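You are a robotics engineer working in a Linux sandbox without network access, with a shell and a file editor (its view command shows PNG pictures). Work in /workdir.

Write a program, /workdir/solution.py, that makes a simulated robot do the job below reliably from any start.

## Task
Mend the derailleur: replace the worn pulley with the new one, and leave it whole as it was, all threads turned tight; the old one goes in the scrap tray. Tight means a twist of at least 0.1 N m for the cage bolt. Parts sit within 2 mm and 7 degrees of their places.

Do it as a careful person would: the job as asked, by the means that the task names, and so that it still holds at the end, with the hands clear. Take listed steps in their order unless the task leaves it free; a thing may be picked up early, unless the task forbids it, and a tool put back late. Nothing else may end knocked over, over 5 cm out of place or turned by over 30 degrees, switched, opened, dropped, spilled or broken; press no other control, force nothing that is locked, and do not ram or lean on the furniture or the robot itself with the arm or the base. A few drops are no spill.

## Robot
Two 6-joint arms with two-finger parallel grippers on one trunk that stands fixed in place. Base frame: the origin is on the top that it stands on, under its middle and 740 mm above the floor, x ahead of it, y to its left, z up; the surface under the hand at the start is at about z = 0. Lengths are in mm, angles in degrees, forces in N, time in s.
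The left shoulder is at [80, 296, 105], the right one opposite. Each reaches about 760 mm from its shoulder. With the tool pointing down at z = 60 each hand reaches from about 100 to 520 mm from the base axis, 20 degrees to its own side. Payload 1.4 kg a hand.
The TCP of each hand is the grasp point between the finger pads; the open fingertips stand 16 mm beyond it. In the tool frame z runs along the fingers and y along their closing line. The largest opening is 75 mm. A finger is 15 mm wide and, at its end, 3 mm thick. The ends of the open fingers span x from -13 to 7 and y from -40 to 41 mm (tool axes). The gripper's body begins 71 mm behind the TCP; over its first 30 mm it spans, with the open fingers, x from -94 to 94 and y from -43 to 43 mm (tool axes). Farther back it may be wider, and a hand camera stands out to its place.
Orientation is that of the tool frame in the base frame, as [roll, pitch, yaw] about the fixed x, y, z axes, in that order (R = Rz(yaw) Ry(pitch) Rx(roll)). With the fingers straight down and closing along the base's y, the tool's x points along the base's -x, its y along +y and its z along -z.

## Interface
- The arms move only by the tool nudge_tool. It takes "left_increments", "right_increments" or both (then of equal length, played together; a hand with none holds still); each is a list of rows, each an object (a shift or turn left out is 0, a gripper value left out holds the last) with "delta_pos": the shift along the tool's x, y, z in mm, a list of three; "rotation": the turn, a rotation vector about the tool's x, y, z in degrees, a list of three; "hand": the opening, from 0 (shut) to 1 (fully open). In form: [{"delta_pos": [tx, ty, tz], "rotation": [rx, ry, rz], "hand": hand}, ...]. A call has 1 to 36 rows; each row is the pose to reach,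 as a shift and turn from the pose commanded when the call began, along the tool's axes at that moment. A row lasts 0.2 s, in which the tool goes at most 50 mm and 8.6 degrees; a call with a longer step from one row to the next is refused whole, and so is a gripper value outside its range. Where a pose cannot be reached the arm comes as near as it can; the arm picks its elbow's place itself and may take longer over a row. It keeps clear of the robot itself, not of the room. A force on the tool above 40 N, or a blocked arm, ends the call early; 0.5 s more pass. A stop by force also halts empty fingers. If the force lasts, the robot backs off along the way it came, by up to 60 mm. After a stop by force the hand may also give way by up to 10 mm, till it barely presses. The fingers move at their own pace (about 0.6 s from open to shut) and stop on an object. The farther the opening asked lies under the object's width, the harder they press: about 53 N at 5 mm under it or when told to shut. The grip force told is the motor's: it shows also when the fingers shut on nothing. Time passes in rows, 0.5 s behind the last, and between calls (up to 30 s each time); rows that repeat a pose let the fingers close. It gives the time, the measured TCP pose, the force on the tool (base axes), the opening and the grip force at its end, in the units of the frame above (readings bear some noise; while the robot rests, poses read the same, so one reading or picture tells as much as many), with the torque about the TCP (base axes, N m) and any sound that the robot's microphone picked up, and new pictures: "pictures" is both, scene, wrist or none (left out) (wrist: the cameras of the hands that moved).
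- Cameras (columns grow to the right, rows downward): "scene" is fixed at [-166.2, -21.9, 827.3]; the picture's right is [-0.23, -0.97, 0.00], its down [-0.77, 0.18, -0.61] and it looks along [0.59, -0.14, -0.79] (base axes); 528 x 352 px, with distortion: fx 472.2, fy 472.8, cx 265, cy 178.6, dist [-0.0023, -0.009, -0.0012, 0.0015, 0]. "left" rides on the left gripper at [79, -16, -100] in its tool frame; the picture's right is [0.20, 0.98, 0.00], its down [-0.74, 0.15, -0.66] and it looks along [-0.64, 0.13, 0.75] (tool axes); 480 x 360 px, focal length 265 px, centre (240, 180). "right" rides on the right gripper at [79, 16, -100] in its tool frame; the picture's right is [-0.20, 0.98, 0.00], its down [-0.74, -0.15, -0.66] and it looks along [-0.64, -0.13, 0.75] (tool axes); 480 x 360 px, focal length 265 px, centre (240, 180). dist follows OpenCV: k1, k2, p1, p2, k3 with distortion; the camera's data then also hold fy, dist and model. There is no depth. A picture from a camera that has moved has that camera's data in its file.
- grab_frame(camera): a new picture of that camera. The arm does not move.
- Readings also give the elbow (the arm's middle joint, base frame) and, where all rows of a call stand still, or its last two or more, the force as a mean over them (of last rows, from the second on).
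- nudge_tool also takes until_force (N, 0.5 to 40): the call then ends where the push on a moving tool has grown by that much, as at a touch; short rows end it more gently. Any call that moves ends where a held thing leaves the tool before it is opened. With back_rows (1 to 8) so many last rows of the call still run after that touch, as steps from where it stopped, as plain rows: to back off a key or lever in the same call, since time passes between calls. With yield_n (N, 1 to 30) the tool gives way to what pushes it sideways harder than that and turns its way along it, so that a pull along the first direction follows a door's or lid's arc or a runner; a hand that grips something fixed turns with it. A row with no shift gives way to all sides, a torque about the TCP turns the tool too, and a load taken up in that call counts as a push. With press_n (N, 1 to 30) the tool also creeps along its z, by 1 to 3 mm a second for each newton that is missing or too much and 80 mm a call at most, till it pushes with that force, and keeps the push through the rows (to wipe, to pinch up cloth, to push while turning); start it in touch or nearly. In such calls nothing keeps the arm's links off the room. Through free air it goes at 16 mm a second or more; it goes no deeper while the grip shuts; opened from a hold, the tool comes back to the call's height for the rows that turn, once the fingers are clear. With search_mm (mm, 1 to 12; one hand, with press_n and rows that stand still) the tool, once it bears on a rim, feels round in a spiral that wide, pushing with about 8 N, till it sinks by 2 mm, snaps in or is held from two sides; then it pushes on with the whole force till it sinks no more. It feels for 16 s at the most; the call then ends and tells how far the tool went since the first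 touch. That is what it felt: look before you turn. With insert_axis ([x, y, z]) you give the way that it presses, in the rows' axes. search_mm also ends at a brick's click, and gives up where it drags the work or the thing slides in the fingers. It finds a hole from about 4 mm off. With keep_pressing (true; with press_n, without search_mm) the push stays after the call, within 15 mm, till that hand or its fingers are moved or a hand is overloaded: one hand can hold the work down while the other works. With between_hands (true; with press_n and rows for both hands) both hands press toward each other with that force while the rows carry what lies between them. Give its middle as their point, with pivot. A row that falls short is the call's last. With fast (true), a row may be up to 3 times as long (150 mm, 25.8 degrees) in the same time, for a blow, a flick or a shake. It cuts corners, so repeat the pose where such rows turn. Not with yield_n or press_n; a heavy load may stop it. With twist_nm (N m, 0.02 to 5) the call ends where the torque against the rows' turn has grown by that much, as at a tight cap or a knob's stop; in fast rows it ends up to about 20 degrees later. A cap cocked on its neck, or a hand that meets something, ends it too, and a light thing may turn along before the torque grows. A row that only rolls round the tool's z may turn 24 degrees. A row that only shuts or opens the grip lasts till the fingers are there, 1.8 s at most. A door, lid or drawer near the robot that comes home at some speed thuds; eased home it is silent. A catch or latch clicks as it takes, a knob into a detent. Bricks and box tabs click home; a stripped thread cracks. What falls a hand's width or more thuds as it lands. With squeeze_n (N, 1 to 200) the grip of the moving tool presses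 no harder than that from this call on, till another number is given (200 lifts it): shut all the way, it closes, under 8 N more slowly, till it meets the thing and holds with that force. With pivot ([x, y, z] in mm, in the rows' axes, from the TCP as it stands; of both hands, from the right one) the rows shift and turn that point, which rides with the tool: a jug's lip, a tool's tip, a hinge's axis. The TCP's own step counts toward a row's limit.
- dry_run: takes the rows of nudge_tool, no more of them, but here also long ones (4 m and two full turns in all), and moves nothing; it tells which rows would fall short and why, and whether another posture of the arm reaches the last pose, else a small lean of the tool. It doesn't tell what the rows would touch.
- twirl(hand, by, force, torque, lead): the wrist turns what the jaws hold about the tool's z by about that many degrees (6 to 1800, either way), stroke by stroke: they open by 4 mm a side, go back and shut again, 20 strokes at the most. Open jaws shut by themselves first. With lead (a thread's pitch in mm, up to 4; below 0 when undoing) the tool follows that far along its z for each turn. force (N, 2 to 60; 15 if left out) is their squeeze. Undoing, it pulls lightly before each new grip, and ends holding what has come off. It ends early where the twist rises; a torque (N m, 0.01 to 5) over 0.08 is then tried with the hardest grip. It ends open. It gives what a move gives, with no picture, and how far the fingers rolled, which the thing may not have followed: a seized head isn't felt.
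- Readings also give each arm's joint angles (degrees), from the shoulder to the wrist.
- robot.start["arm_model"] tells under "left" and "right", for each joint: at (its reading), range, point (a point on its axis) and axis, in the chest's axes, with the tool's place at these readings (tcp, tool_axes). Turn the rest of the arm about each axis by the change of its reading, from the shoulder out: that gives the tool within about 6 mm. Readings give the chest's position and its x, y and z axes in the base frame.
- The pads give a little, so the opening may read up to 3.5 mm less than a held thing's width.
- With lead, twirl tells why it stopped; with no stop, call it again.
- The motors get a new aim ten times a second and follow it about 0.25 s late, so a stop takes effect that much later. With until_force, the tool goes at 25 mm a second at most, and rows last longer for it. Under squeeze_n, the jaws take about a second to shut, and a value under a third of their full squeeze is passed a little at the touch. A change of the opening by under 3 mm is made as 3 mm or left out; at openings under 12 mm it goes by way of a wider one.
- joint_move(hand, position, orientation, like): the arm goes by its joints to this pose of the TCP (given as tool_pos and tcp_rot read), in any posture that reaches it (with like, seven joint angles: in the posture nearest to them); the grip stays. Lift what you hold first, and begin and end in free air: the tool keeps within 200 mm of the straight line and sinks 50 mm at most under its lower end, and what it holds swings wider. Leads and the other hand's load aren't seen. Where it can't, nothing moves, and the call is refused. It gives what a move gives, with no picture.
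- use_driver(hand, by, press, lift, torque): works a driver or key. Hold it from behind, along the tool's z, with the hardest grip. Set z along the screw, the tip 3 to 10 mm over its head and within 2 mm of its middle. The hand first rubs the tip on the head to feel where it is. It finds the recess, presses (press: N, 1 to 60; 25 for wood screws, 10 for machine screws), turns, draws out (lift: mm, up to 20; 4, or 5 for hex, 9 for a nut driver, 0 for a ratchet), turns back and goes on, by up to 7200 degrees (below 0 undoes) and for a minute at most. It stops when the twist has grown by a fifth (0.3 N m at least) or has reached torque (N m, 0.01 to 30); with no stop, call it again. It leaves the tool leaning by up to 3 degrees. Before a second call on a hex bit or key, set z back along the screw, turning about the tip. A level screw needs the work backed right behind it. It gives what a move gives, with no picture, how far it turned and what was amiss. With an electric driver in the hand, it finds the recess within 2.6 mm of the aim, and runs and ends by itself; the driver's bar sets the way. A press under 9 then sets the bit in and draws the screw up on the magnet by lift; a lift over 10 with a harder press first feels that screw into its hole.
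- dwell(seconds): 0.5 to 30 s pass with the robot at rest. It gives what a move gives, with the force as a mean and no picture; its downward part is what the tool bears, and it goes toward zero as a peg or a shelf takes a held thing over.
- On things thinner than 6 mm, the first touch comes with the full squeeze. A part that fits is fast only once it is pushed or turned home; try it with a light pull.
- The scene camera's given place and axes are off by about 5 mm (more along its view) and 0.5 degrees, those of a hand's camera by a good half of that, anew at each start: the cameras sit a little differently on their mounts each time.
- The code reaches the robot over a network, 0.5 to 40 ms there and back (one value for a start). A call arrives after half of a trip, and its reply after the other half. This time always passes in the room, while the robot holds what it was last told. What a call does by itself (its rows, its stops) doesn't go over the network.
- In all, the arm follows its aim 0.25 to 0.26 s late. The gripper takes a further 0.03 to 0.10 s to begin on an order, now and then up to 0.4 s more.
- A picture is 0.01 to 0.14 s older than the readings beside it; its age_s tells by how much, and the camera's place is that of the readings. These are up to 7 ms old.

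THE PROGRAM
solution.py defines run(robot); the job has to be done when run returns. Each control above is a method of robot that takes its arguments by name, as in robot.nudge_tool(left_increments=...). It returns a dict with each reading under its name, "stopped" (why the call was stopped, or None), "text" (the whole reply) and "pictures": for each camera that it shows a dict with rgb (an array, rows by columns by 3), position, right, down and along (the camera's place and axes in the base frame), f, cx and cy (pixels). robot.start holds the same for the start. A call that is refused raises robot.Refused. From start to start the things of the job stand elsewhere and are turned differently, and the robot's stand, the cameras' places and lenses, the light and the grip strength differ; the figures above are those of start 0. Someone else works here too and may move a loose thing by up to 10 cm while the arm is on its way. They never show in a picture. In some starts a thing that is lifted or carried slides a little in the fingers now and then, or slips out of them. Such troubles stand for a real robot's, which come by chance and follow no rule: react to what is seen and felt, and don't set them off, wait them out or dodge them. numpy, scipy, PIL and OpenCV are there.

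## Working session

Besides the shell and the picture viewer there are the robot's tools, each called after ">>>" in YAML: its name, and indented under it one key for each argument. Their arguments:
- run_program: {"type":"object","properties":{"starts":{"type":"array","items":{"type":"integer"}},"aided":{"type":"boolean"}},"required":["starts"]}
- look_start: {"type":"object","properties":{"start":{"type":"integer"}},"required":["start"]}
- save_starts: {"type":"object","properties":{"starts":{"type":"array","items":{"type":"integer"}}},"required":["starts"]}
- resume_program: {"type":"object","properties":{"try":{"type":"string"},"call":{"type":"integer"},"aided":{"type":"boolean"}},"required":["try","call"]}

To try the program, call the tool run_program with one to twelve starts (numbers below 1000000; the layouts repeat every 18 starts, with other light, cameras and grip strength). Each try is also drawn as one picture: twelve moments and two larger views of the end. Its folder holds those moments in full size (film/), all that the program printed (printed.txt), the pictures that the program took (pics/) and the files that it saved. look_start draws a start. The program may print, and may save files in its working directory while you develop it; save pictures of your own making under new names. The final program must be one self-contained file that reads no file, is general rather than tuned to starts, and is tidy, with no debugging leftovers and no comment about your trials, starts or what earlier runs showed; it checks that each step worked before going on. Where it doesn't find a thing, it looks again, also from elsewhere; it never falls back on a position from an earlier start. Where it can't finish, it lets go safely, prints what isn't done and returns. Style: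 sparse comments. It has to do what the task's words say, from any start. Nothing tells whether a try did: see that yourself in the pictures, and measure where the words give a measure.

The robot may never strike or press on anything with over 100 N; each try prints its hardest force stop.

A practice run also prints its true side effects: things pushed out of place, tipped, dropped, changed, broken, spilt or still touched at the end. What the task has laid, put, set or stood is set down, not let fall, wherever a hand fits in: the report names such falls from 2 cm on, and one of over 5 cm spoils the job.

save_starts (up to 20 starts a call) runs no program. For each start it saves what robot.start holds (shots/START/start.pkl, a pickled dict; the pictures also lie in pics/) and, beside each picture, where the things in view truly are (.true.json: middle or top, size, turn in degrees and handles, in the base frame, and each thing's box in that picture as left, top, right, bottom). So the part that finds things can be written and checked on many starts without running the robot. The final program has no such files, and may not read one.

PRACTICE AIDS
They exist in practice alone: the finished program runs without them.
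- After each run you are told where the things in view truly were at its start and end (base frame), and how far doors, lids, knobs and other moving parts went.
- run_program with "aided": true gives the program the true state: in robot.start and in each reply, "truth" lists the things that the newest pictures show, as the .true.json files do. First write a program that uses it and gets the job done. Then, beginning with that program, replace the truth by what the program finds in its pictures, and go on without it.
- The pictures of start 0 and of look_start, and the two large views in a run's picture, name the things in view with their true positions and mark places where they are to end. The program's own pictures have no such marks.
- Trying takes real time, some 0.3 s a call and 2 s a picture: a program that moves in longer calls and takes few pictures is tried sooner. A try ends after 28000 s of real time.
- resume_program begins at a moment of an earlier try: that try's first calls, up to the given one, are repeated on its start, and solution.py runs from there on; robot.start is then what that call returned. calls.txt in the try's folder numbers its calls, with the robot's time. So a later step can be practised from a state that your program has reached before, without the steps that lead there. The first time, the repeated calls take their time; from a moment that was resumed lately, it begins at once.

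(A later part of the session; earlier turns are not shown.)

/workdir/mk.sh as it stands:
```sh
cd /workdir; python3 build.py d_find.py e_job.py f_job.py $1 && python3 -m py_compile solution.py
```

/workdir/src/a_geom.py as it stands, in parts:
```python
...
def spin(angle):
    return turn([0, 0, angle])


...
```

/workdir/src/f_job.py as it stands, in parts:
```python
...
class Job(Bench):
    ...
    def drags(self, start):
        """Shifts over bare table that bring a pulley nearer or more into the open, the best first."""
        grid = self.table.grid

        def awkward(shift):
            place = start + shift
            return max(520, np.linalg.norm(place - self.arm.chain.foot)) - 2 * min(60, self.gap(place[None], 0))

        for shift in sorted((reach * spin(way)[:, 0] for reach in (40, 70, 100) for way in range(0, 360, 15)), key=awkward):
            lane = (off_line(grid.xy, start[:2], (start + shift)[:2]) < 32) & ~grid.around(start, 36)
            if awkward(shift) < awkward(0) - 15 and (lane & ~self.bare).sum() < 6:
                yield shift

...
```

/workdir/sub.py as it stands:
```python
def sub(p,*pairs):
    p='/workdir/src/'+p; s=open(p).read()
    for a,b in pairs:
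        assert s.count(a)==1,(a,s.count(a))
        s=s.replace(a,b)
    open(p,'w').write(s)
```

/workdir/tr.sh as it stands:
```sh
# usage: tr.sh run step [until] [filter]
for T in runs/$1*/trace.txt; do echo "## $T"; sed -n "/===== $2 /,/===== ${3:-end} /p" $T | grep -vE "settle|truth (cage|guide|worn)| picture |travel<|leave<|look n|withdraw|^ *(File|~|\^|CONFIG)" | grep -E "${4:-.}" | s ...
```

```bash
cd /workdir && for r in 086_start11 086_start47 086_start48 086_start12; do echo "## $r"; grep -E "PRINT|rake|truth new|plan " runs/$r/trace.txt | grep -v "settle<" | sed 's/go<move<//; s/Mz [-0-9.]* //; s/  */ /g; s/\[ /[/g' | cut -c1-150 | head -70; done
```

```text
## 086_start11
 truth new pulley [236.2 145.7 5. ] -53.0 0
 plan [230.8 142.8 15.1] axis [-21. -20.4] yaw 44.3
 plan [242.1 149.1 9.6] axis [-29.4 -17.3] yaw 31.2
 plan [244.7 146.5 13.5] axis [-28.7 -36.7] yaw -25.6
 truth new pulley [280. 182.4 5. ] -47.0 0
PRINT pushed 0 100 55
 plan [241.6 148. 11.2] axis [-29.2 -17.5] yaw 31.0
 plan None
 plan [281.7 192.2 11.8] axis [-13.9 -34.5] yaw 141.0
59 95s travel<leave<close_in<rake<approach 10 [28. -47.3 126.6 -0. -0.4 30.9] F [0.8, 0.4, 0.3] w 60.5 g 0.0 
60 99s travel<close_in<rake<approach<take 15 [43.2 -65.7 130. 2. -2.3 140.8] F [2.5, 0.0, 0.8] w 36.3 g 0.1 
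61 102s travel<close_in<rake<approach<take 13 [250.5 125.6 106.5 35.1 -13.3 141.1] F [-5.2, 1.1, -0.6] w 36.3 g 0.2 
62 104s move<close_in<rake<approach<take 6 [274. 170.2 46.9 35.9 -14. 140.9] F [-4.2, -0.1, -1.1] w 36.3 g 0.1 
66 picture 20 picture<close_in<rake<approach<take
67 107s move<close_in<rake<approach<take 3 [276.6 192.2 30.6 36. -14.2 141. ] F [-3.8, 0.1, -0.3] w 0.0 g 38.5 
69 picture 21 picture<close_in<rake<approach<take
70 109s move<close_in<rake<approach<take 1 [276.6 188.6 17.9 35.5 -13.7 141.1] F [0.5, 0.2, 0.2] w 0.0 g 38.7 
73 picture 22 picture<close_in<rake<approach<take
74 113s move<rake<approach<take 11 [282.8 194.1 13.3 37.1 -15.3 141.8] F [-3.2, -1.0, 1.4] w 0.0 g 38.8 
75 118s move<rake<approach<take 25 [233.3 109.1 13.5 37.3 -15.3 142. ] F [3.7, -0.3, 0.8] w 0.0 g 39.1 
76 121s move<rake<approach<take 8 [233.6 108.8 37.8 37. -15.1 141.8] F [-0.3, -0.4, -0.7] w 0.0 g 39.4 
 plan [232.7 99.2 10.9] axis [-20.1 -14.7] yaw 37.1
 truth new pulley [233.3 106.1 5. ] -64.0 0
 plan [237.1 110.4 8.8] axis [-17.8 -23.3] yaw 52.3
 truth new pulley [231.2 105.4 18. ] -59.0 2
PRINT taken at [618. -323. 2.] 31 109
 plan [241.1 149. 10.6] axis [-23.1 -19.4] yaw 39.9
 plan [243. 152.2 11. ] axis [-23.4 -24.5] yaw 46.2
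 truth new pulley [239. 149.9 5. ] -71.0 0
 plan [245.9 154.2 9.7] axis [-23.6 -24.2] yaw 45.7
 plan [249. 152.2 13.6] axis [-18.4 -44.3] yaw -11.1
 truth new pulley [200.8 96.2 5. ] -72.0 0
PRINT Setback: the new pulley isn't where it was.
 plan [245.9 154.2 9.7] axis [-23.6 -24.2] yaw 45.7
 plan [204.9 97.7 8.4] axis [-18. -8.3] yaw 25.1
 plan None
PRINT no push 40 100
 plan [204.9 97.7 8.4] axis [-18. -8.3] yaw 25.1
 plan [203. 98. 9.4] axis [-18. -8.4] yaw 25.2
 plan [206.5 93.7 14.5] axis [-42.1 -10.5] yaw -60.1
PRINT pushed -25 100 157
 plan [204.6 97.2 8.6] axis [-18.1 -8.6] yaw 24.9
 truth new pulley [233.3 120.2 5. ] -74.0 0
 plan [239.1 124. 8. ] axis [-27.4 -11.4] yaw 23.2
 truth new pulley [232.6 118.1 20. ] -74.0 1
PRINT taken at [627. -314. 2.] 30 186
 plan None
PRINT Setback: there is no room to lay the new pulley down.
 plan None
PRINT Setback: there is no room to lay the new pulley down.
 plan None
PRINT Setback: there is no room to lay the new pulley down.
 plan None
PRINT Setback: there is no room to lay the new pulley down.
 plan None
PRINT Setback: there is no room to lay the new pulley down.
 plan None
PRINT Setback: there is no room to lay the new pulley down.
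PRINT FAILED in fitting the new pulley call 186 Trouble('gave up')
 truth new pulley [48.1 -82. 137. ] -63.0 30
 plan [59.1 -71.3 10.9] axis [-1.5 -30.2] yaw 87.0
## 086_start47
 truth new pulley [236.2 145.7 5. ] -53.0 0
 plan [231. 142.4 15.1] axis [-21. -20.4] yaw 44.2
 plan [242.8 147.5 10.4] axis [-29.5 -17.2] yaw 31.0
 plan [244.4 145.5 15.6] axis [-41.1 -23.2] yaw -26.3
 truth new pulley [263.8 173.2 5. ] -55.0 0
PRINT pushed 0 100 52
 plan [241.7 149.5 9.8] axis [-29.8 -17.4] yaw 31.0
 plan None
 plan [270.7 175.5 15. ] axis [-28.4 -23. ] yaw -12.4
56 93s travel<close_in<rake<approach<take 6 [213.9 130.1 107.4 22.4 -30.9 -12.5] F [2.4, 0.6, 0.3] w 36.0 g 0.0 
57 94s move<close_in<rake<approach<take 5 [248.4 156.4 49.4 22.2 -30.7 -12.6] F [-2.4, 0.2, -0.4] w 36.0 g 0.0 
61 picture 20 picture<close_in<rake<approach<take
62 98s move<close_in<rake<approach<take 3 [271.1 175.5 27.2 22.3 -30.3 -12.3] F [-5.4, 0.4, -0.5] w 0.0 g 43.1 
66 picture 21 picture<close_in<rake<approach<take
67 101s move<close_in<rake<approach<take 1 [269.3 172.7 15.9 22.4 -30.5 -12.4] F [4.3, 0.4, -0.1] w 0.0 g 42.5 
71 picture 22 picture<close_in<rake<approach<take
72 106s move<rake<approach<take 11 [274.1 177.3 13.3 23.6 -32.1 -12.8] F [0.4, 0.4, 2.1] w 0.0 g 43.0 
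73 111s move<rake<approach<take 25 [203.7 108.5 11.9 23.3 -32.1 -13. ] F [1.5, 0.0, 0.6] w 0.0 g 42.9 
74 114s move<rake<approach<take 8 [203.4 109.4 39.2 23.4 -31.9 -12.8] F [1.1, -0.1, -0.2] w 0.0 g 43.0 
 plan [193.6 104.9 10.1] axis [-7.1 -18.9] yaw 69.6
 truth new pulley [196.6 107.5 5. ] -60.0 0
 plan [199.7 108.1 9.2] axis [-17.7 -9. ] yaw 27.2
 truth new pulley [196.6 106.1 26. ] -59.0 0
PRINT taken at [590. -298. 2.] 20 106
 plan None
PRINT Setback: there is no room to lay the new pulley down.
 plan None
PRINT Setback: there is no room to lay the new pulley down.
 plan None
PRINT Setback: there is no room to lay the new pulley down.
 plan None
PRINT Setback: there is no room to lay the new pulley down.
 plan None
PRINT Setback: there is no room to lay the new pulley down.
 plan None
PRINT Setback: there is no room to lay the new pulley down.
 plan None
PRINT Setback: there is no room to lay the new pulley down.
PRINT FAILED in fitting the new pulley call 106 Trouble('gave up')
 truth new pulley [61.5 -95.5 135. ] -53.0 20
 plan [107.1 -65.7 9.5] axis [2. -20.2] yaw 96.3
## 086_start48
 truth new pulley [262.3 170.4 5. ] -127.0 0
 plan [257.5 167.9 15.1] axis [-20.6 -20.8] yaw 45.3
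 plan [265.8 175.1 11.6] axis [-20.5 -20.9] yaw 45.5
 plan [261.5 178.4 15.6] axis [-23.1 -34.9] yaw 130.9
 truth new pulley [287.1 199.4 5. ] -128.0 0
PRINT pushed 0 100 57
 plan [267. 174.1 11.1] axis [-21.2 -21.1] yaw 45.2
 plan [293. 205.6 11.6] axis [-26.6 -26.2] yaw 44.6
 truth new pulley [289.9 200.8 23. ] -112.0 1
PRINT taken at [695. -260. 2.] 38 88
 plan [262.9 172. 11.9] axis [-26.2 -25.9] yaw 45.5
 plan [270. 179. 9.9] axis [-19.3 -22. ] yaw 48.6
 truth new pulley [261.6 175.4 5. ] -110.0 0
 plan [265.8 181. 11.1] axis [-18.8 -22.5] yaw 49.8
 plan [268.3 181.2 16.4] axis [-20.4 -36.9] yaw 5.6
 truth new pulley [271.5 267.3 5. ] -121.0 0
PRINT pushed 40 100 124
 plan [266.3 178.6 11.1] axis [-19.1 -22.7] yaw 49.7
 plan None
 plan None
 plan None
 plan None
 plan [280.2 275.9 15.4] axis [-25.2 -33.3] yaw -2.1
129 204s travel<leave<close_in<rake<approach 11 [66.6 -48.8 123.9 0.1 0.2 50. ] F [0.9, 1.0, 0.9] w 59.7 g 0.2 
130 206s travel<close_in<rake<approach<take 8 [49.5 -33.2 143.2 7. -5.1 -2.1] F [-1.0, -1.0, -1.8] w 35.5 g 0.0 
131 209s travel<close_in<rake<approach<take 13 [231.9 205.4 108. 32.2 -30.3 -2.9] F [-4.0, -0.6, -1.8] w 35.5 g 0.0 
132 211s move<close_in<rake<approach<take 6 [260.5 254.1 50.2 33. -30.2 -2.2] F [-2.5, -1.0, -0.8] w 35.5 g 0.1 
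136 picture 30 picture<close_in<rake<approach<take
 truth new pulley [308.3 192.3 5. ] -124.0 0
PRINT Setback: the new pulley isn't where it was.
 plan None
 plan [279. 276.6 16.2] axis [-14.6 -51.2] yaw 12.0
 plan [316.1 197.4 11.3] axis [-30.8 -21.4] yaw 35.5
 truth new pulley [309. 193. 5.] -124.0 0
 truth new pulley [307.6 193. 25. ] -124.0 0
PRINT taken at [710. -278. 4.] 39 167
 plan [265.8 175.8 12. ] axis [-23.1 -29.3] yaw 51.4
 plan [267.9 179.6 10.1] axis [-17.9 -23.3] yaw 52.2
 truth new pulley [263. 172.5 5. ] -108.0 0
 plan [268.2 176.8 10.8] axis [-18.1 -23.1] yaw 51.6
 plan [271.4 173.7 16. ] axis [-40.2 -14.8] yaw -32.7
 truth new pulley [301.9 195.9 5. ] -111.0 0
PRINT pushed -25 100 205
 plan [266.4 176.8 10.9] axis [-18.3 -23.4] yaw 51.9
 plan [307.8 200.7 12. ] axis [-29.5 -23.1] yaw 38.5
 truth new pulley [301.2 195.2 20. ] -119.0 2
PRINT taken at [705. -272. 2.] 39 236
 plan [266.7 175.5 10.6] axis [-28.2 -24.5] yaw 41.3
 plan [269.6 178.8 11.3] axis [-18.2 -23. ] yaw 51.3
 truth new pulley [264.5 176.8 5. ] -117.0 0
 plan [268.9 182.6 10.8] axis [-17.6 -23.5] yaw 52.8
 plan [273.1 181.1 14.5] axis [-16.3 -33.2] yaw -11.2
 truth new pulley [264.5 199.4 5. ] -114.0 0
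PRINT pushed 60 100 271
 plan [268.6 179.7 11.8] axis [-17.6 -23.6] yaw 52.6
 plan [269.7 204.2 11.6] axis [-19.2 -28. ] yaw 55.0
 truth new pulley [265.2 200.1 21. ] -103.0 1
PRINT taken at [679. -244. 1.] 35 301
 plan [263.1 172.5 11.7] axis [-21.1 -26.1] yaw 50.7
 plan [268. 177.7 10.1] axis [-19.3 -22. ] yaw 48.6
 truth new pulley [263. 172.5 5. ] -109.0 0
 plan [267.8 176.9 11.3] axis [-18.4 -22.8] yaw 50.8
 plan [262.4 179.6 15. ] axis [-11.7 -35.5] yaw 144.8
 truth new pulley [289.2 214.3 5. ] -109.0 0
PRINT pushed 20 85 336
 plan [268.5 175.5 11. ] axis [-19. -23.1] yaw 50.7
 plan [296.4 220.5 10.2] axis [-27.4 -25.4] yaw 43.0
 truth new pulley [289.2 214.3 29. ] -117.0 2
PRINT taken at [711. -250. 3.] 39 366
 plan [266.3 175.9 10.6] axis [-24.2 -28.5] yaw 49.4
## 086_start12
 truth new pulley [262.3 170.4 5. ] -127.0 0
 plan [257.4 167.8 15.1] axis [-20.6 -20.8] yaw 45.3
 plan [266.5 175.5 10.4] axis [-20.5 -20.9] yaw 45.6
 plan None
PRINT no push 0 100
 plan [266.5 175.5 10.4] axis [-20.5 -20.9] yaw 45.6
 plan [266.5 174.9 11.7] axis [-20.5 -20.9] yaw 45.5
 plan [269. 174.9 16.9] axis [-23.2 -34.9] yaw 1.2
 truth new pulley [273.7 268. 5. ] -127.0 0
PRINT pushed 40 100 58
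 plan [266.8 174. 11.7] axis [-21.1 -20.8] yaw 45.3
 plan None
 plan None
 plan None
 plan None
 plan None
 plan [281.3 274. 15.3] axis [-23.5 -34.7] yaw 0.7
63 101s travel<leave<close_in<rake<approach 11 [66.5 -49.2 124. -0.1 -0.1 45.4] F [-0.4, 0.1, -0.3] w 59.6 g 0.2 
64 103s travel<close_in<rake<approach<take 7 [51.9 -37.1 142.1 6.9 -5.3 0.8] F [0.3, 0.3, 0.9] w 35.5 g 0.0 
65 106s travel<close_in<rake<approach<take 13 [234.3 200.8 104.9 33.5 -28.6 0.1] F [-4.5, -0.6, -1.5] w 35.5 g 0.1 
66 108s move<close_in<rake<approach<take 6 [263.6 249. 49.6 34.6 -28.4 0.6] F [-4.1, -0.4, -0.5] w 35.5 g 0.0 
70 picture 21 picture<close_in<rake<approach<take
71 111s move<close_in<rake<approach<take 3 [286. 277. 33.2 35.1 -29.8 -0.1] F [-5.9, -0.6, 0.6] w 0.0 g 42.6 
75 picture 22 picture<close_in<rake<approach<take
 truth new pulley [272.9 267.3 5. ] -127.0 0
76 114s move<close_in<rake<approach<take 1 [284.4 276.4 21.5 34.2 -28.8 0.2] F [-6.7, -1.1, -1.1] w 0.0 g 42.4 
80 picture 23 picture<close_in<rake<approach<take
81 118s move<rake<approach<take 6 [286.3 280.8 15.7 35. -29.7 0. ] F [6.0, 0.8, 2.4] w 0.0 g 42.0 
82 123s move<rake<approach<take 18 [284.9 211.8 14.8 35.3 -29.5 -0. ] F [4.7, -0.8, 0.6] w 0.0 g 42.9 
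83 125s move<rake<approach<take 8 [287. 212.7 42.8 35.5 -30.1 -0.2] F [0.7, 0.1, -0.5] w 0.0 g 42.6 
 plan [281.8 206.8 14.2] axis [-24.3 -24.1] yaw 45.1
 truth new pulley [274.4 213.5 5. ] -125.0 0
 plan [278.9 218.5 12.2] axis [-21.2 -31. ] yaw 55.0
 truth new pulley [271.5 212.1 19. ] -124.0 1
PRINT taken at [696. -240. 2.] 39 115
 plan [266.7 176.3 11.6] axis [-23.2 -29.6] yaw 50.9
 plan [269.6 179.7 10.1] axis [-18.1 -23.1] yaw 51.6
 truth new pulley [264.5 173.9 5. ] -130.0 0
 plan [269.9 177.5 11.2] axis [-17.8 -23.3] yaw 52.3
 plan [273.1 174.5 16.4] axis [-40. -15.3] yaw -31.9
 truth new pulley [302.6 196.6 5. ] -130.0 0
PRINT pushed -25 100 151
 plan [269.3 176.3 10.7] axis [-18. -23.3] yaw 52.2
 plan [311.3 199.5 11.7] axis [-33.1 -18.2] yaw 29.7
 truth new pulley [303.3 195.9 5. ] -130.0 0
 truth new pulley [301.2 193.7 24. ] -129.0 1
PRINT taken at [709. -274. 3.] 39 181
 plan [267.3 176.5 11.7] axis [-26.3 -27. ] yaw 46.6
 plan [268.5 177.9 10. ] axis [-19.7 -21.7] yaw 47.6
 truth new pulley [261.6 173.9 5. ] -112.0 0
 plan [266.2 178.9 11.2] axis [-19.5 -21.8] yaw 48.0
 plan [270.1 178.1 14.9] axis [-13.3 -34.8] yaw -6.0
 truth new pulley [258.8 215. 5. ] -109.0 0
PRINT pushed 60 100 219
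 plan [267.5 176.5 11.6] axis [-19.8 -22. ] yaw 48.0
 plan [262.2 220.4 11.3] axis [-21.4 -26.3] yaw 50.5
 truth new pulley [256. 213.5 32. ] -108.0 0
PRINT taken at [688. -227. 4.] 35 249
 plan [267.4 177.1 11.5] axis [-21.5 -26.8] yaw 50.8
 plan [267.3 177.4 9.9] axis [-18. -23.1] yaw 51.7
 truth new pulley [262.3 171.8 5. ] -108.0 0
 plan [267.4 176.3 10.9] axis [-18.2 -22.9] yaw 51.2
 plan [261.9 178.9 14.6] axis [-11.4 -35.7] yaw 145.2
 truth new pulley [279.3 197.3 5. ] -107.0 0
PRINT pushed 20 85 287
 plan [266.9 175.1 11.3] axis [-18.5 -23.2] yaw 51.7
 plan [285.4 202.3 10.5] axis [-20.6 -26.9] yaw 52.2
 truth new pulley [277.2 195.2 23. ] -106.0 1
PRINT taken at [690. -256. 3.] 35 314
 plan [266.5 176.2 11.1] axis [-20.3 -27.7] yaw 53.1
```

```bash
cd /workdir && python3 - <<'E'
from sub import sub
sub('f_job.py',("""        for shift in sorted((reach * spin(way)[:, 0] for reach in (40, 70, 100) for way in range(0, 360, 15)), key=awkward):
""","""        shifts = [reach * spin(way)[:, 0] for reach in (40, 70, 100) for way in range(0, 360, 15)]
        for shift in sorted(shifts, key=awkward):
"""))
E
sh mk.sh; awk 'length>120{print FILENAME": "FNR": "length}' solution.py; cat src/a_geom.py src/b_vision.py
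```

```text
"""Replaces a derailleur's worn pulley with the right hand, guided by its hand camera."""
from itertools import chain

import cv2
import numpy as np
from scipy.spatial.transform import Rotation

UP = np.array([0., 0., 1.])
TIP = 16.0
OPEN = 75.0
CAMERA_POS = np.array([79., 16., -100.])
CAMERA_ROT = Rotation.from_matrix(np.array(
    [[-0.2021, 0.9794, 0.0], [-0.7383, -0.1524, -0.657], [-0.6434, -0.1328, 0.7539]]).T).as_matrix()


class Trouble(Exception):
    pass


def turn(vector):
    return Rotation.from_rotvec(vector, degrees=True).as_matrix()


def turn_vector(matrix):
    return Rotation.from_matrix(matrix).as_rotvec(degrees=True)


def spin(angle):
    return turn([0, 0, angle])


def unit(v):
    return np.asarray(v, float) / (np.linalg.norm(v) + 1e-12)


def heading(v):
    return float(np.degrees(np.arctan2(v[1], v[0])))


def wrap(angle, period=360.0):
    return (angle + period / 2) % period - period / 2


def down(yaw):
    """Fingers down; the camera then looks toward the heading yaw."""
    return spin(yaw) @ np.diag([-1., 1., -1.])


class Pose:
    def __init__(self, p=(0, 0, 0), R=np.eye(3)):
        self.p, self.R = np.array(p, float), np.array(R, float)

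    def __matmul__(self, other):
        return Pose(self.p + self.R @ other.p, self.R @ other.R)

    def __call__(self, points):
        return np.asarray(points, float) @ self.R.T + self.p

    def inverse(self):
        return Pose(-self.R.T @ self.p, self.R.T)

    def plus(self, step):
        """Shifted by step[:3] and turned on the spot by step[3:6], both in the outer axes."""
        return Pose(self.p + step[:3], turn(step[3:6]) @ self.R)

    def minus(self, other):
        return np.r_[self.p - other.p, turn_vector(self.R @ other.R.T)]

    def shifted(self, by):
        return Pose(self.p + by, self.R)

    def raised(self, by):
        return Pose(self.p + UP * by, self.R)

    def at_height(self, z):
        return Pose([self.p[0], self.p[1], z], self.R)

    @property
    def tilt(self):
        return float(np.degrees(np.arccos(min(1.0, abs(self.R[2, 2])))))


def line(a, b, n):
    return [a.plus(b.minus(a) * k / n) for k in range(1, n + 1)]


# ---------------------------------------------------------------- outlines

BRIGHT, DARK = np.full(3, 1 / 3), np.full(3, -1 / 3)
STEEL_ON_BLUE = np.array([0.6, 0.3, 0.0])
BLUE_ON_TABLE = np.array([-0.8, 0.0, 0.4])
RED = np.array([0.65, -0.7, 0.0])


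class Edges:
    """Points on outlines that run anticlockwise, with tangents and the colour step from outside to inside.
    The top of a side wall (wall 1) counts only where that wall is turned away, its foot (-1) only where it shows."""

    def __init__(self, points, tangents, step, name, wall=1):
        n = len(points)
        self.points, self.tangents = np.asarray(points, float), np.asarray(tangents, float)
        self.step = np.broadcast_to(step, (n, 3))
        self.name = np.broadcast_to(np.asarray(name, object), n)
        self.wall = np.broadcast_to(wall, n)

    def fields(self):
        return self.points, self.tangents, self.step, self.name, self.wall

    def __add__(self, other):
        return Edges(*(np.concatenate(pair) for pair in zip(self.fields(), other.fields())))

    def __getitem__(self, which):
        return Edges(*(field[which] for field in self.fields()))

    def placed(self, pose):
        return Edges(pose(self.points), self.tangents @ pose.R.T, self.step, self.name, self.wall)


def join(parts):
    parts = list(parts)
    return sum(parts[1:], parts[0])


def path(corners, counts, step, name, wall=1, trim=0.1):
    corners = np.asarray(corners, float)
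    points, tangents = [], []
    for a, b, n in zip(corners[:-1], corners[1:], np.broadcast_to(counts, len(corners) - 1)):
        for k in range(n):
            points.append(a + (b - a) * (trim + (1 - 2 * trim) * (k + 0.5) / n))
            tangents.append(unit(b - a))
    return Edges(points, tangents, step, name, wall)


def arc(centre, radius, n, step, name, wall=1, span=(0, 360)):
    a = np.radians(span[0] + (span[1] - span[0]) * (np.arange(n) + 0.5) / n)
    return Edges(np.c_[np.cos(a), np.sin(a), 0 * a] * radius + centre,
                 np.c_[-np.sin(a), np.cos(a), 0 * a], step, name, wall)


def hexagon(centre, flat, n, step, name):
    a = np.radians(30 + 60 * np.arange(7))
    return path(np.c_[np.cos(a), np.sin(a), 0 * a] * flat / 0.866 + centre, n, step, name, trim=0.15)


def teeth(z, tip, tip_half, root_half, step, name):
    tooth = path([[20, -root_half, z], [tip, -tip_half, z], [tip, tip_half, z], [20, root_half, z]],
                 [2, 1, 2], step, name, trim=0.15)
    return join(tooth.placed(Pose(R=spin(k * TOOTH))) for k in range(11))


# The derailleur's frame: origin on the table under the guide pulley, x toward the other pulley.
TOOTH = 360 / 11
SPAN = 72.0
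PULLEY_Z, PLATE_Z, HEAD_Z, RIB_Z = 62.0, 76.0, 81.0, 87.0
STAND = join([hexagon([x, y, 10.2], 4.4, 2, STEEL_ON_BLUE, 'screw') for x in (-38, 59.7) for y in (28.3, 91.2)]
             + [hexagon([18, 78, 47.35], 6.4, 3, BRIGHT, 'knuckle'),
                path([[-49, 16.9, 6.6], [71.2, 16.9, 6.6], [71.2, 102.2, 6.6], [-49, 102.2, 6.6], [-49, 16.9, 6.6]],
                     14, BLUE_ON_TABLE, 'base', trim=0.03)])
STAND_COVER = [(64, (0, 0), (0, 0), 26), (60, (0, 0), (SPAN, 0), 11), (58, (-17, 14), (-17, 14), 16),
               (45, (-17, 14), (18, 78), 15), (32, (-17, 14), (18, 78), 16), (20, (18, 78), (18, 78), 13),
               (38, (18, 78), (46, 88), 5)]
# Pulleys have their origin at the foot of the bore, the plate at the middle of its top face.
GUIDE = teeth(6.68, 26.05, 1.78, 2.7, BRIGHT, 'guide')
WORN = teeth(6.5, 24.78, 0.78, 1.54, DARK, 'worn') + join(
    arc([0, 0, z], 17.3, 11, DARK, 'worn', wall) for z, wall in ((6.5, 1), (3.5, -1)))
NEW = teeth(6.65, 26.0, 1.66, 2.6, RED, 'new') + arc([0, 0, 10.65], 9.04, 20, -RED, 'ring', wall=0)
PLATE = join([arc([-SPAN / 2, 0, 0], 14.7, 30, BRIGHT, 'plate', span=(37, 323)),
              arc([SPAN / 2, 0, 0], 14.7, 30, BRIGHT, 'plate', span=(-143, 143)),
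              path([[-20, -7.8, 0], [20, -7.8, 0]], 12, BRIGHT, 'plate', trim=0),
              path([[20, 7.8, 0], [-20, 7.8, 0]], 12, BRIGHT, 'plate', trim=0)])
INNER = join([arc([SPAN, 0, 62], 12.7, 24, DARK, 'inner', span=(-135, 135)),
              path([[29, -7.8, 62], [60, -7.8, 62]], 8, DARK, 'inner', trim=0),
              path([[60, 7.8, 62], [29, 7.8, 62]], 8, DARK, 'inner', trim=0)])
PLATE_COVER = [(-1, (-36, 0), (-36, 0), 16), (-1, (36, 0), (36, 0), 16), (-1, (-36, 0), (36, 0), 9)] + [
    (z, (-11, 0), (11, 0), 3.5) for z in (4, 8, 11)]
PLATE_SEAT = Pose([SPAN / 2, 0, PLATE_Z])
FLANGE = arc([0, 0, 0.6], 6.67, 24, DARK, 'flange', wall=0)
# The finger on the tool's +y side, shut: far root, far tip, near tip, outer tip, knee, shoulder.
FINGER = np.array([[-51.1, 1.87, -37.4], [-6.6, 0, 15.2], [5.45, 0.2, 15.95], [6.14, 2.64, 16.1],
                   [6.2, 7.45, -11.3], [6.4, 23.6, -50.3]])
# Upright columns, each given as height, two ends and radius.
STAND_SOLIDS = [(73, (0, 0), (0, 0), 26.5), (76, (0, 0), (SPAN, 0), 13), (59, (-17, 14), (-17, 14), 17),
                (48, (-17, 14), (18, 78), 17), (43, (18, 78), (48, 89), 7), (43, (18, 78), (14, 104), 7)]
LEAFLET_SIZE, LEAFLET_FACE = (420, 265), unit([0, -2, 1])


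def off_line(points, a, b):
    """Level distances from a segment."""
    d, points = np.subtract(b, a), points[..., :2] - a
    along = np.clip(points @ d / (d @ d + 1e-9), 0, 1)
    return np.linalg.norm(points - along[..., None] * d, axis=-1)


def covered(points, eye, cover):
    """Which points lie behind level capsules, each given as height, two ends and radius."""
    hidden = np.zeros(len(points), bool)
    for z, a, b, radius in cover:
        t = (z - points[:, 2]) / (eye[2] - points[:, 2])
        hidden |= (t > 1e-3) & (off_line(points + t[:, None] * (eye - points), a, b) < radius)
    return hidden


def moved_cover(cover, pose):
    return [(pose([*a, z])[2], pose([*a, z])[:2], pose([*b, z])[:2], r) for z, a, b, r in cover]


def finger_edges(width):
    parts = []
    for side in (-1, 1):
        corners = (FINGER + [0, width / 2, 0]) * [1, side, 1]
        corners[0] = corners[1] + 0.7 * (corners[0] - corners[1])
        far = int(width > (15 if side < 0 else 50))
        part = path(corners, [40 * far, 6 * far, 2 * (width > 8), 14, 24], DARK, 'finger', 0, 0.08)
        part.tangents = part.tangents * -side
        parts.append(part)
    return join(parts)


def hand_points(width):
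    """Points on fingers, body, camera and wrist, in the fingertips' frame."""
    sections = (0, 7, 3), (13, 18, 5), (27, 30, 8), (40, 41, 13), (53, 52, 19), (66, 94, 24)
    fingers = [[x, side * (width / 2 + y), -back] for back, far, thick in sections
               for x in np.linspace(-far, 6.5, 2 + far // 16) for side in (-1, 1) for y in (0, thick)]
    body = [[x, y, -back] for x in range(-94, 11, 26) for y in (-43, -15, 15, 43) for back in (87, 117)]
    camera = [[x, y, -back] for x in (40, 72, 102) for y in (0, 32) for back in (108, 141)]
    wrist = [[x - 44, y, -back] for x, y in ((40, 0), (-40, 0), (0, 40), (0, -40)) for back in (150, 190, 230)]
    return np.array(fingers + body + camera + wrist, float)

# ---------------------------------------------------------------- fitting outlines to pictures

class Picture:
    def __init__(self, data, width=OPEN):
        self.rgb = np.asarray(data['rgb'])
        self.image = cv2.GaussianBlur(self.rgb.astype(np.float32), (0, 0), 0.7)
        self.gain = np.clip(110 / (cv2.GaussianBlur(self.image.mean(2), (0, 0), 3) + 10), 1, 3)
        self.f, self.centre = float(data['f']), np.array([data['cx'], data['cy']], float)
        self.width = width
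        self.blocked = np.zeros(self.rgb.shape[:2], np.uint8)
        self.camera, self.cover = None, []

    def pixels(self, points):
        """Of points in the camera's frame."""
        return self.centre + self.f * points[..., :2] / np.maximum(points[..., 2:], 1.0)

    def project(self, points):
        return self.pixels(self.camera.inverse()(points))

    def hidden(self, points):
        return covered(points, self.camera.p, self.cover)

    def colours(self, pixels, order=cv2.INTER_CUBIC):
        at = (pixels - 0.5).astype(np.float32)
        return cv2.remap(self.image, at[..., 0], at[..., 1], order, borderMode=cv2.BORDER_REPLICATE)

    def cells(self, pixels):
        at = np.clip(pixels, 0, np.subtract(self.blocked.shape[::-1], 1)).astype(int)
        return at[..., 1], at[..., 0]

    def free(self, pixels):
        inside = (pixels > 3) & (pixels < np.subtract(self.blocked.shape[::-1], 3))
        return inside.all(-1) & (self.blocked[self.cells(pixels)] == 0)

    def block(self, points, margin=3):
        """Masks the hull of points in the camera's frame."""
        hull = cv2.convexHull(np.round(self.pixels(points)).astype(np.int32))
        cv2.fillConvexPoly(self.blocked, hull, 1)
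        cv2.polylines(self.blocked, [hull], True, 1, 2 * margin)

    def block_fingers(self, mount):
        body = np.vstack([FINGER, [[6, 26, -70], [-55, 0, -60], [6, 0, -62]]]) + [0, self.width / 2, -TIP]
        for side in (-1, 1):
            for piece in ([0, 1, 2, 3, 4, 8], [0, 4, 5, 6, 7, 8]):
                self.block(mount.inverse()(body[piece] * [1, side, 1]))
        self.blocked[int(self.centre[1] + 0.39 * self.f):] = 1

    def outline(self, edges, view, cover=()):
        """Pixels, outward normals and visibility of edges whose frame lies at view in the camera's."""
        pixels = self.pixels(view(edges.points))
        along = self.pixels(view(edges.points + 0.1 * edges.tangents)) - pixels
        along /= np.linalg.norm(along, axis=1, keepdims=True) + 1e-12
        eye = view.inverse().p
        sight = eye - edges.points
        facing = (edges.tangents[:, 1] * sight[:, 0] - edges.tangents[:, 0] * sight[:, 1]) / sight[:, 2]
        seen = self.free(pixels) & ~covered(edges.points, eye, cover) & (edges.wall * (facing - 0.08) <= 0)
        return pixels, along[:, ::-1] * [-1, 1], seen

    def find_steps(self, pixels, normals, step, reach):
        """Offsets along the normals to the best colour steps, and their strengths."""
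        s = np.arange(-reach - 1, reach + 1.01, 0.5)
        line = pixels[:, None] + s[None, :, None] * normals[:, None]
        across = (normals[:, ::-1] * [1, -1])[:, None]
        profile = np.einsum('nsc,nc->ns', sum(self.colours(line + k * across) for k in (-0.7, 0, 0.7)) / 3, step)
        slope = profile[:, :-2] - profile[:, 2:]
        left, middle, right, s = slope[:, :-2], slope[:, 1:-1], slope[:, 2:], s[2:-2]
        score = np.where((middle >= left) & (middle >= right), middle * np.exp(-0.6 * (s / reach) ** 2), 0)
        best = np.arange(len(pixels)), score.argmax(1)
        bend = np.minimum(left[best] - 2 * middle[best] + right[best], -1e-6)
        offset = s[best[1]] + np.clip(0.25 * (left[best] - right[best]) / bend, -0.5, 0.5)
        return offset, np.where(score[best] > 0, middle[best], 0) * self.gain[self.cells(pixels)]

    def match(self, pixels, normals, step, shifts):
        """How well an outline agrees with the picture at each of the shifts, from -1 to 1."""
        at = pixels[None] + shifts[:, None]
        change = self.colours(at - 1.3 * normals, cv2.INTER_LINEAR) - self.colours(at + 1.3 * normals, cv2.INTER_LINEAR)
        return (np.tanh(np.einsum('knc,nc->kn', change, step) * self.gain[self.cells(at)] / 35) * self.free(at)).mean(1)


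def pixel_grid(reach, pitch=1.0):
    s = np.arange(-reach, reach + 0.01, pitch)
    return np.stack(np.meshgrid(s, s), -1).reshape(-1, 2)


class Fit:
    """Least squares for parameters x, from the prior x = 0 with the given covariance.
    layout(x) lists (picture, edges, view, cover) for all that is to be matched."""
    NOISE = 0.3

    def __init__(self, layout, covariance, search=0, reaches=(3, 2, 1.5, 1.5)):
        self.layout = layout
        self.prior = np.linalg.inv(covariance)
        self.x = np.zeros(len(covariance))
        self.information = np.zeros_like(self.prior)
        self.names, self.good = np.zeros(0, object), np.zeros(0, bool)
        shift = self.best_shift(search) if search else 0.0
        for reach in reaches:
            self.improve(reach, shift)
            shift = 0.0
        self.covariance = np.linalg.inv(self.prior + self.information)

    def best_shift(self, search):
        shifts = pixel_grid(search, 1.0 if search < 10 else 1.5)
        total = -0.02 * (shifts ** 2).sum(1) / search ** 2
        for picture, edges, view, cover in self.layout(self.x):
            pixels, normals, seen = picture.outline(edges, view, cover)
            if seen.any():
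                total = total + seen.sum() / 100 * picture.match(pixels[seen], normals[seen], edges.step[seen], shifts)
        return shifts[total.argmax()]

    def pixels(self, x):
        return np.vstack([picture.pixels(view(edges.points)) for picture, edges, view, _ in self.layout(x)])

    def improve(self, reach, shift):
        rows = []
        for picture, edges, view, cover in self.layout(self.x):
            pixels, normals, seen = picture.outline(edges, view, cover)
            pixels = pixels + shift
            offset, strength = picture.find_steps(pixels, normals, edges.step, reach)
            rows.append((pixels + offset[:, None] * normals, normals, seen & picture.free(pixels), strength,
                         np.sign(edges.step.sum(1).round(2)), edges.name))
        found, normals, seen, strength, glare, names = (np.concatenate(column) for column in zip(*rows))
        now = self.pixels(self.x)
        slopes = np.stack([((self.pixels(self.x + 0.01 * d) - now) * normals).sum(1) / 0.01
                           for d in np.eye(len(self.x))] + [glare], 1)
        gap = ((found - now) * normals).sum(1)
        # The last unknown is how far bright things spread over dark ones.
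        prior = np.pad(self.prior, (0, 1))
        prior[-1, -1] = 1 / 0.2 ** 2
        trust = seen * np.clip((strength - 5) / 8, 0, 1)
        noise = max(self.NOISE, reach / 5)
        weight = trust / noise ** 2
        for _ in range(5):
            normal = slopes.T @ (slopes * weight[:, None])
            step = np.linalg.solve(normal + prior, slopes.T @ (weight * gap) - prior @ np.r_[self.x, 0])
            miss = gap - slopes @ step
            weight = trust / noise ** 2 / (1 + (miss / (1.5 * noise)) ** 2) ** 2
        self.x = self.x + step[:-1]
        self.information = normal[:-1, :-1] - np.outer(normal[:-1, -1], normal[-1, :-1]) / (normal + prior)[-1, -1]
        self.names, self.good = names[seen], ((trust > 0.3) & (abs(miss) < 0.6))[seen]

    def count(self, *names):
        return int(self.good[np.isin(self.names, names)].sum() if names else self.good.sum())

    def share(self, *names):
        return self.count(*names) / max(1, np.isin(self.names, names).sum() if names else len(self.good))


def spread(*sigmas):
    return np.diag(np.square(np.hstack(sigmas), dtype=float))


def find_mount(pictures):
    """The camera's pose in the fingertips' frame, from the outlines of the fingers."""
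    nominal = Pose(CAMERA_POS - [0, 0, TIP], CAMERA_ROT)
    fingers = [finger_edges(picture.width).placed(Pose([0, 0, -TIP])) for picture in pictures]
    start = nominal
    for search, reaches in ((16, (5, 4, 3)), (0, (3, 2, 1.5, 1.5))):
        fit = Fit(lambda x: [(*pair, start.plus(x).inverse(), ()) for pair in zip(pictures, fingers)],
                  spread([4] * 3, [0.2] * 3), search, reaches)
        start = Pose(start.plus(fit.x).p, nominal.R) if search else start.plus(fit.x)
    return start, fit.share()
```

```bash
cd /workdir && cat src/d_find.py; python3 -m pyflakes solution.py 2>&1 | head
```

```text
# ---------------------------------------------------------------- finding things

class Grid:
    """Cells of a level plane, x along the rows."""

    def __init__(self, low, high, pitch):
        self.low, self.pitch = np.array(low), pitch
        self.xy = np.stack(np.meshgrid(*(np.arange(a, b, pitch) for a, b in zip(low, high)), indexing='ij'), -1)

    def points(self, z):
        return np.dstack([self.xy, np.full(self.xy.shape[:2], z)])

    def lookup(self, values, points):
        cells = np.clip(np.round((points[:, :2] - self.low) / self.pitch), 0, np.subtract(values.shape, 1)).astype(int)
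        return values[cells[:, 0], cells[:, 1]]

    def around(self, place, radius):
        return np.linalg.norm(self.xy - place[:2], axis=2) < radius

    def view(self, picture, z):
        """The picture's colours on the plane at height z, and where they are seen."""
        pixels = picture.project(self.points(z))
        return picture.colours(pixels, cv2.INTER_LINEAR), picture.free(pixels)

    def stencil(self, reach):
        s = self.pitch * np.arange(-(reach // self.pitch), reach // self.pitch + 1)
        return np.stack(np.meshgrid(s, s, indexing='ij'), -1)

    def peak(self, values):
        return values.max(), self.xy[np.unravel_index(values.argmax(), values.shape)]

    def best_place(self, values, pattern, reach, yaws):
        """The score and pose at which a pattern, a function of x and y, agrees best with the values."""
        best = -np.inf, None
        for yaw in yaws:
            kernel = pattern(*np.moveaxis(self.stencil(reach) @ spin(yaw)[:2, :2], -1, 0)).astype(np.float32)
            score, place = self.peak(cv2.filter2D(np.float32(values), -1, kernel / abs(kernel).sum(),
                                                  borderType=cv2.BORDER_CONSTANT))
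            if score > best[0]:
                best = score, Pose([*place, 0], spin(yaw))
        return best


def plate_candidates(picture, z, most=6):
    """Poses at height z where two dark bolts on bright discs stand the plate's span apart."""
    grid = Grid(picture.camera.p[:2] - 330, picture.camera.p[:2] + 330, 1.5)
    colours, seen = grid.view(picture, z)
    light = np.log(colours[..., :2].mean(2) + 15)
    radius = np.linalg.norm(grid.stencil(13), axis=2)
    disc, ring = (cv2.filter2D(light, -1, part / part.sum()) for part in (radius < 5, (radius > 8.5) & (radius < 13)))
    score = (ring - disc) * seen
    peaks = np.argwhere((score == cv2.dilate(score, np.ones((13, 13)))) & (score > 0.5))
    spots = sorted(((score[i, j], grid.xy[i, j]) for i, j in peaks), key=lambda spot: -spot[0])[:20]
    pairs = [(min(s, t), Pose([*(a + b) / 2, z], spin(heading(b - a))))
             for k, (s, a) in enumerate(spots) for t, b in spots[:k] if abs(np.linalg.norm(b - a) - SPAN) < 8]
    return [pose for _, pose in sorted(pairs, key=lambda pair: -pair[0])[:most]]


def box(x, y, half_x, half_y):
    return (abs(x) < half_x) & (abs(y) < half_y)


class Table:
    """Tells things on the table by their colour, with the grey fingers as the white standard."""

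    def __init__(self, pictures, foot):
        self.grid = Grid(foot[:2] - [100, 560], foot[:2] + [700, 560], 4.0)
        self.radius = np.linalg.norm(self.grid.xy - foot[:2], axis=2)
        fingers = np.vstack([picture.image[200:270][picture.blocked[200:270] > 0] for picture in pictures])
        self.white = np.median(fingers / (fingers.mean(1, keepdims=True) + 1e-3), 0)
        views = [self.hues(picture, 0) for picture in pictures]
        self.tint = np.median(np.hstack([warmth[seen & (self.radius < 330)] for _, warmth, seen in views]))

    def hues(self, picture, z):
        """Red over green and red over blue on a plane, and where they are seen."""
        colours, seen = self.grid.view(picture, z)
        red, green, blue = np.moveaxis(np.log(colours / self.white + 4), -1, 0)
        return red - green, red - blue, seen & (self.radius < 700)

    def surface(self, pictures, z=0):
        """1 where the table is bare, -1 under grey things."""
        bare = grey = False
        for picture in pictures:
            _, warmth, seen = self.hues(picture, z)
            bare = bare | seen & (abs(warmth - self.tint) < 0.14)
            grey = grey | seen & (abs(warmth - 0.05) < 0.18)
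        return np.where(bare, 1, -1 * grey)

    def tray(self, pictures):
        def pattern(x, y):
            return 1.5 * (box(x, y, 100, 80) & ~box(x, y, 80, 60)) - box(x, y, 70, 50)
        score, pose = self.grid.best_place(self.surface(pictures, 15), pattern, 130, range(0, 180, 5))
        return pose if score > 0.45 else None

    def leaflet(self, pictures):
        """The middle of its front edge, with y pointing behind it."""
        def pattern(x, y):
            return 1.0 * (box(x, y, 235, 30) & ((y < 0) | (abs(x) > 210))) - box(x, y - 25, 210, 25)
        score, pose = self.grid.best_place(self.surface(pictures), pattern, 245, range(0, 360, 4))
        return pose if score > 0.65 else None

    def driver(self, pictures):
        votes = np.zeros(self.radius.shape, np.float32)
        for picture in pictures:
            for z in (85, 115, 145):
                redness, warmth, seen = self.hues(picture, z)
                votes += seen * np.where(warmth - redness > 0.8, 1, -0.5)
        score, place = self.grid.peak(cv2.GaussianBlur(votes, (0, 0), 1))
        return place if score > 1.5 else None

    def red(self, picture, z):
        redness, warmth, seen = self.hues(picture, z)
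        return seen & (redness > 0.3) & (warmth < 1.35 * redness)

    def dark(self, picture, z):
        colours, seen = self.grid.view(picture, z)
        light = colours.max(2)
        return seen & (light < 0.7 * np.median(light[seen]))

    def spots(self, pictures, colour, leaflet, z, fill=0.15):
        """Where most of a colour lies within a pulley's outline, leaving out the leaflet's print."""
        radius = np.linalg.norm(self.grid.stencil(48), axis=2)
        disc, around = radius < 23, (radius > 32) & (radius < 48)
        score = np.zeros(self.radius.shape, np.float32)
        for picture in pictures:
            found = colour(self, picture, z)
            if leaflet:
                eye, points = leaflet.inverse()(picture.camera.p), leaflet.inverse()(self.grid.points(z))
                found &= ~behind_leaflet(eye + (points - eye) * (eye[2] - 12) / (eye[2] - z), eye)
            score = np.maximum(score, cv2.filter2D(np.float32(found), -1, disc / disc.sum() - around / around.sum()))
        peaks = (score == cv2.dilate(score, np.ones((9, 9)))) & (score > fill)
        return [Pose([*place, z]) for place in self.grid.xy[peaks][np.argsort(-score[peaks])[:3]]]


def behind_leaflet(points, eye):
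    depth, lead = points @ LEAFLET_FACE, eye @ LEAFLET_FACE
    x = eye[0] + (points[..., 0] - eye[0]) * lead / np.maximum(lead - depth, 1)
    return (depth < 0) & (abs(x) < LEAFLET_SIZE[0] / 2 + 15)
python3.13: No module named pyflakes
```

```bash
cd /workdir && : > config.py && cp solution.py old/final_087.py && rm -rf old/src_087 && mkdir old/src_087 && cp src/[a-f]_*.py old/src_087/ && grep -nE "open\(|pickle|config|truth" solution.py; wc solution.py
```

```text
 1612  8561 74003 solution.py
```

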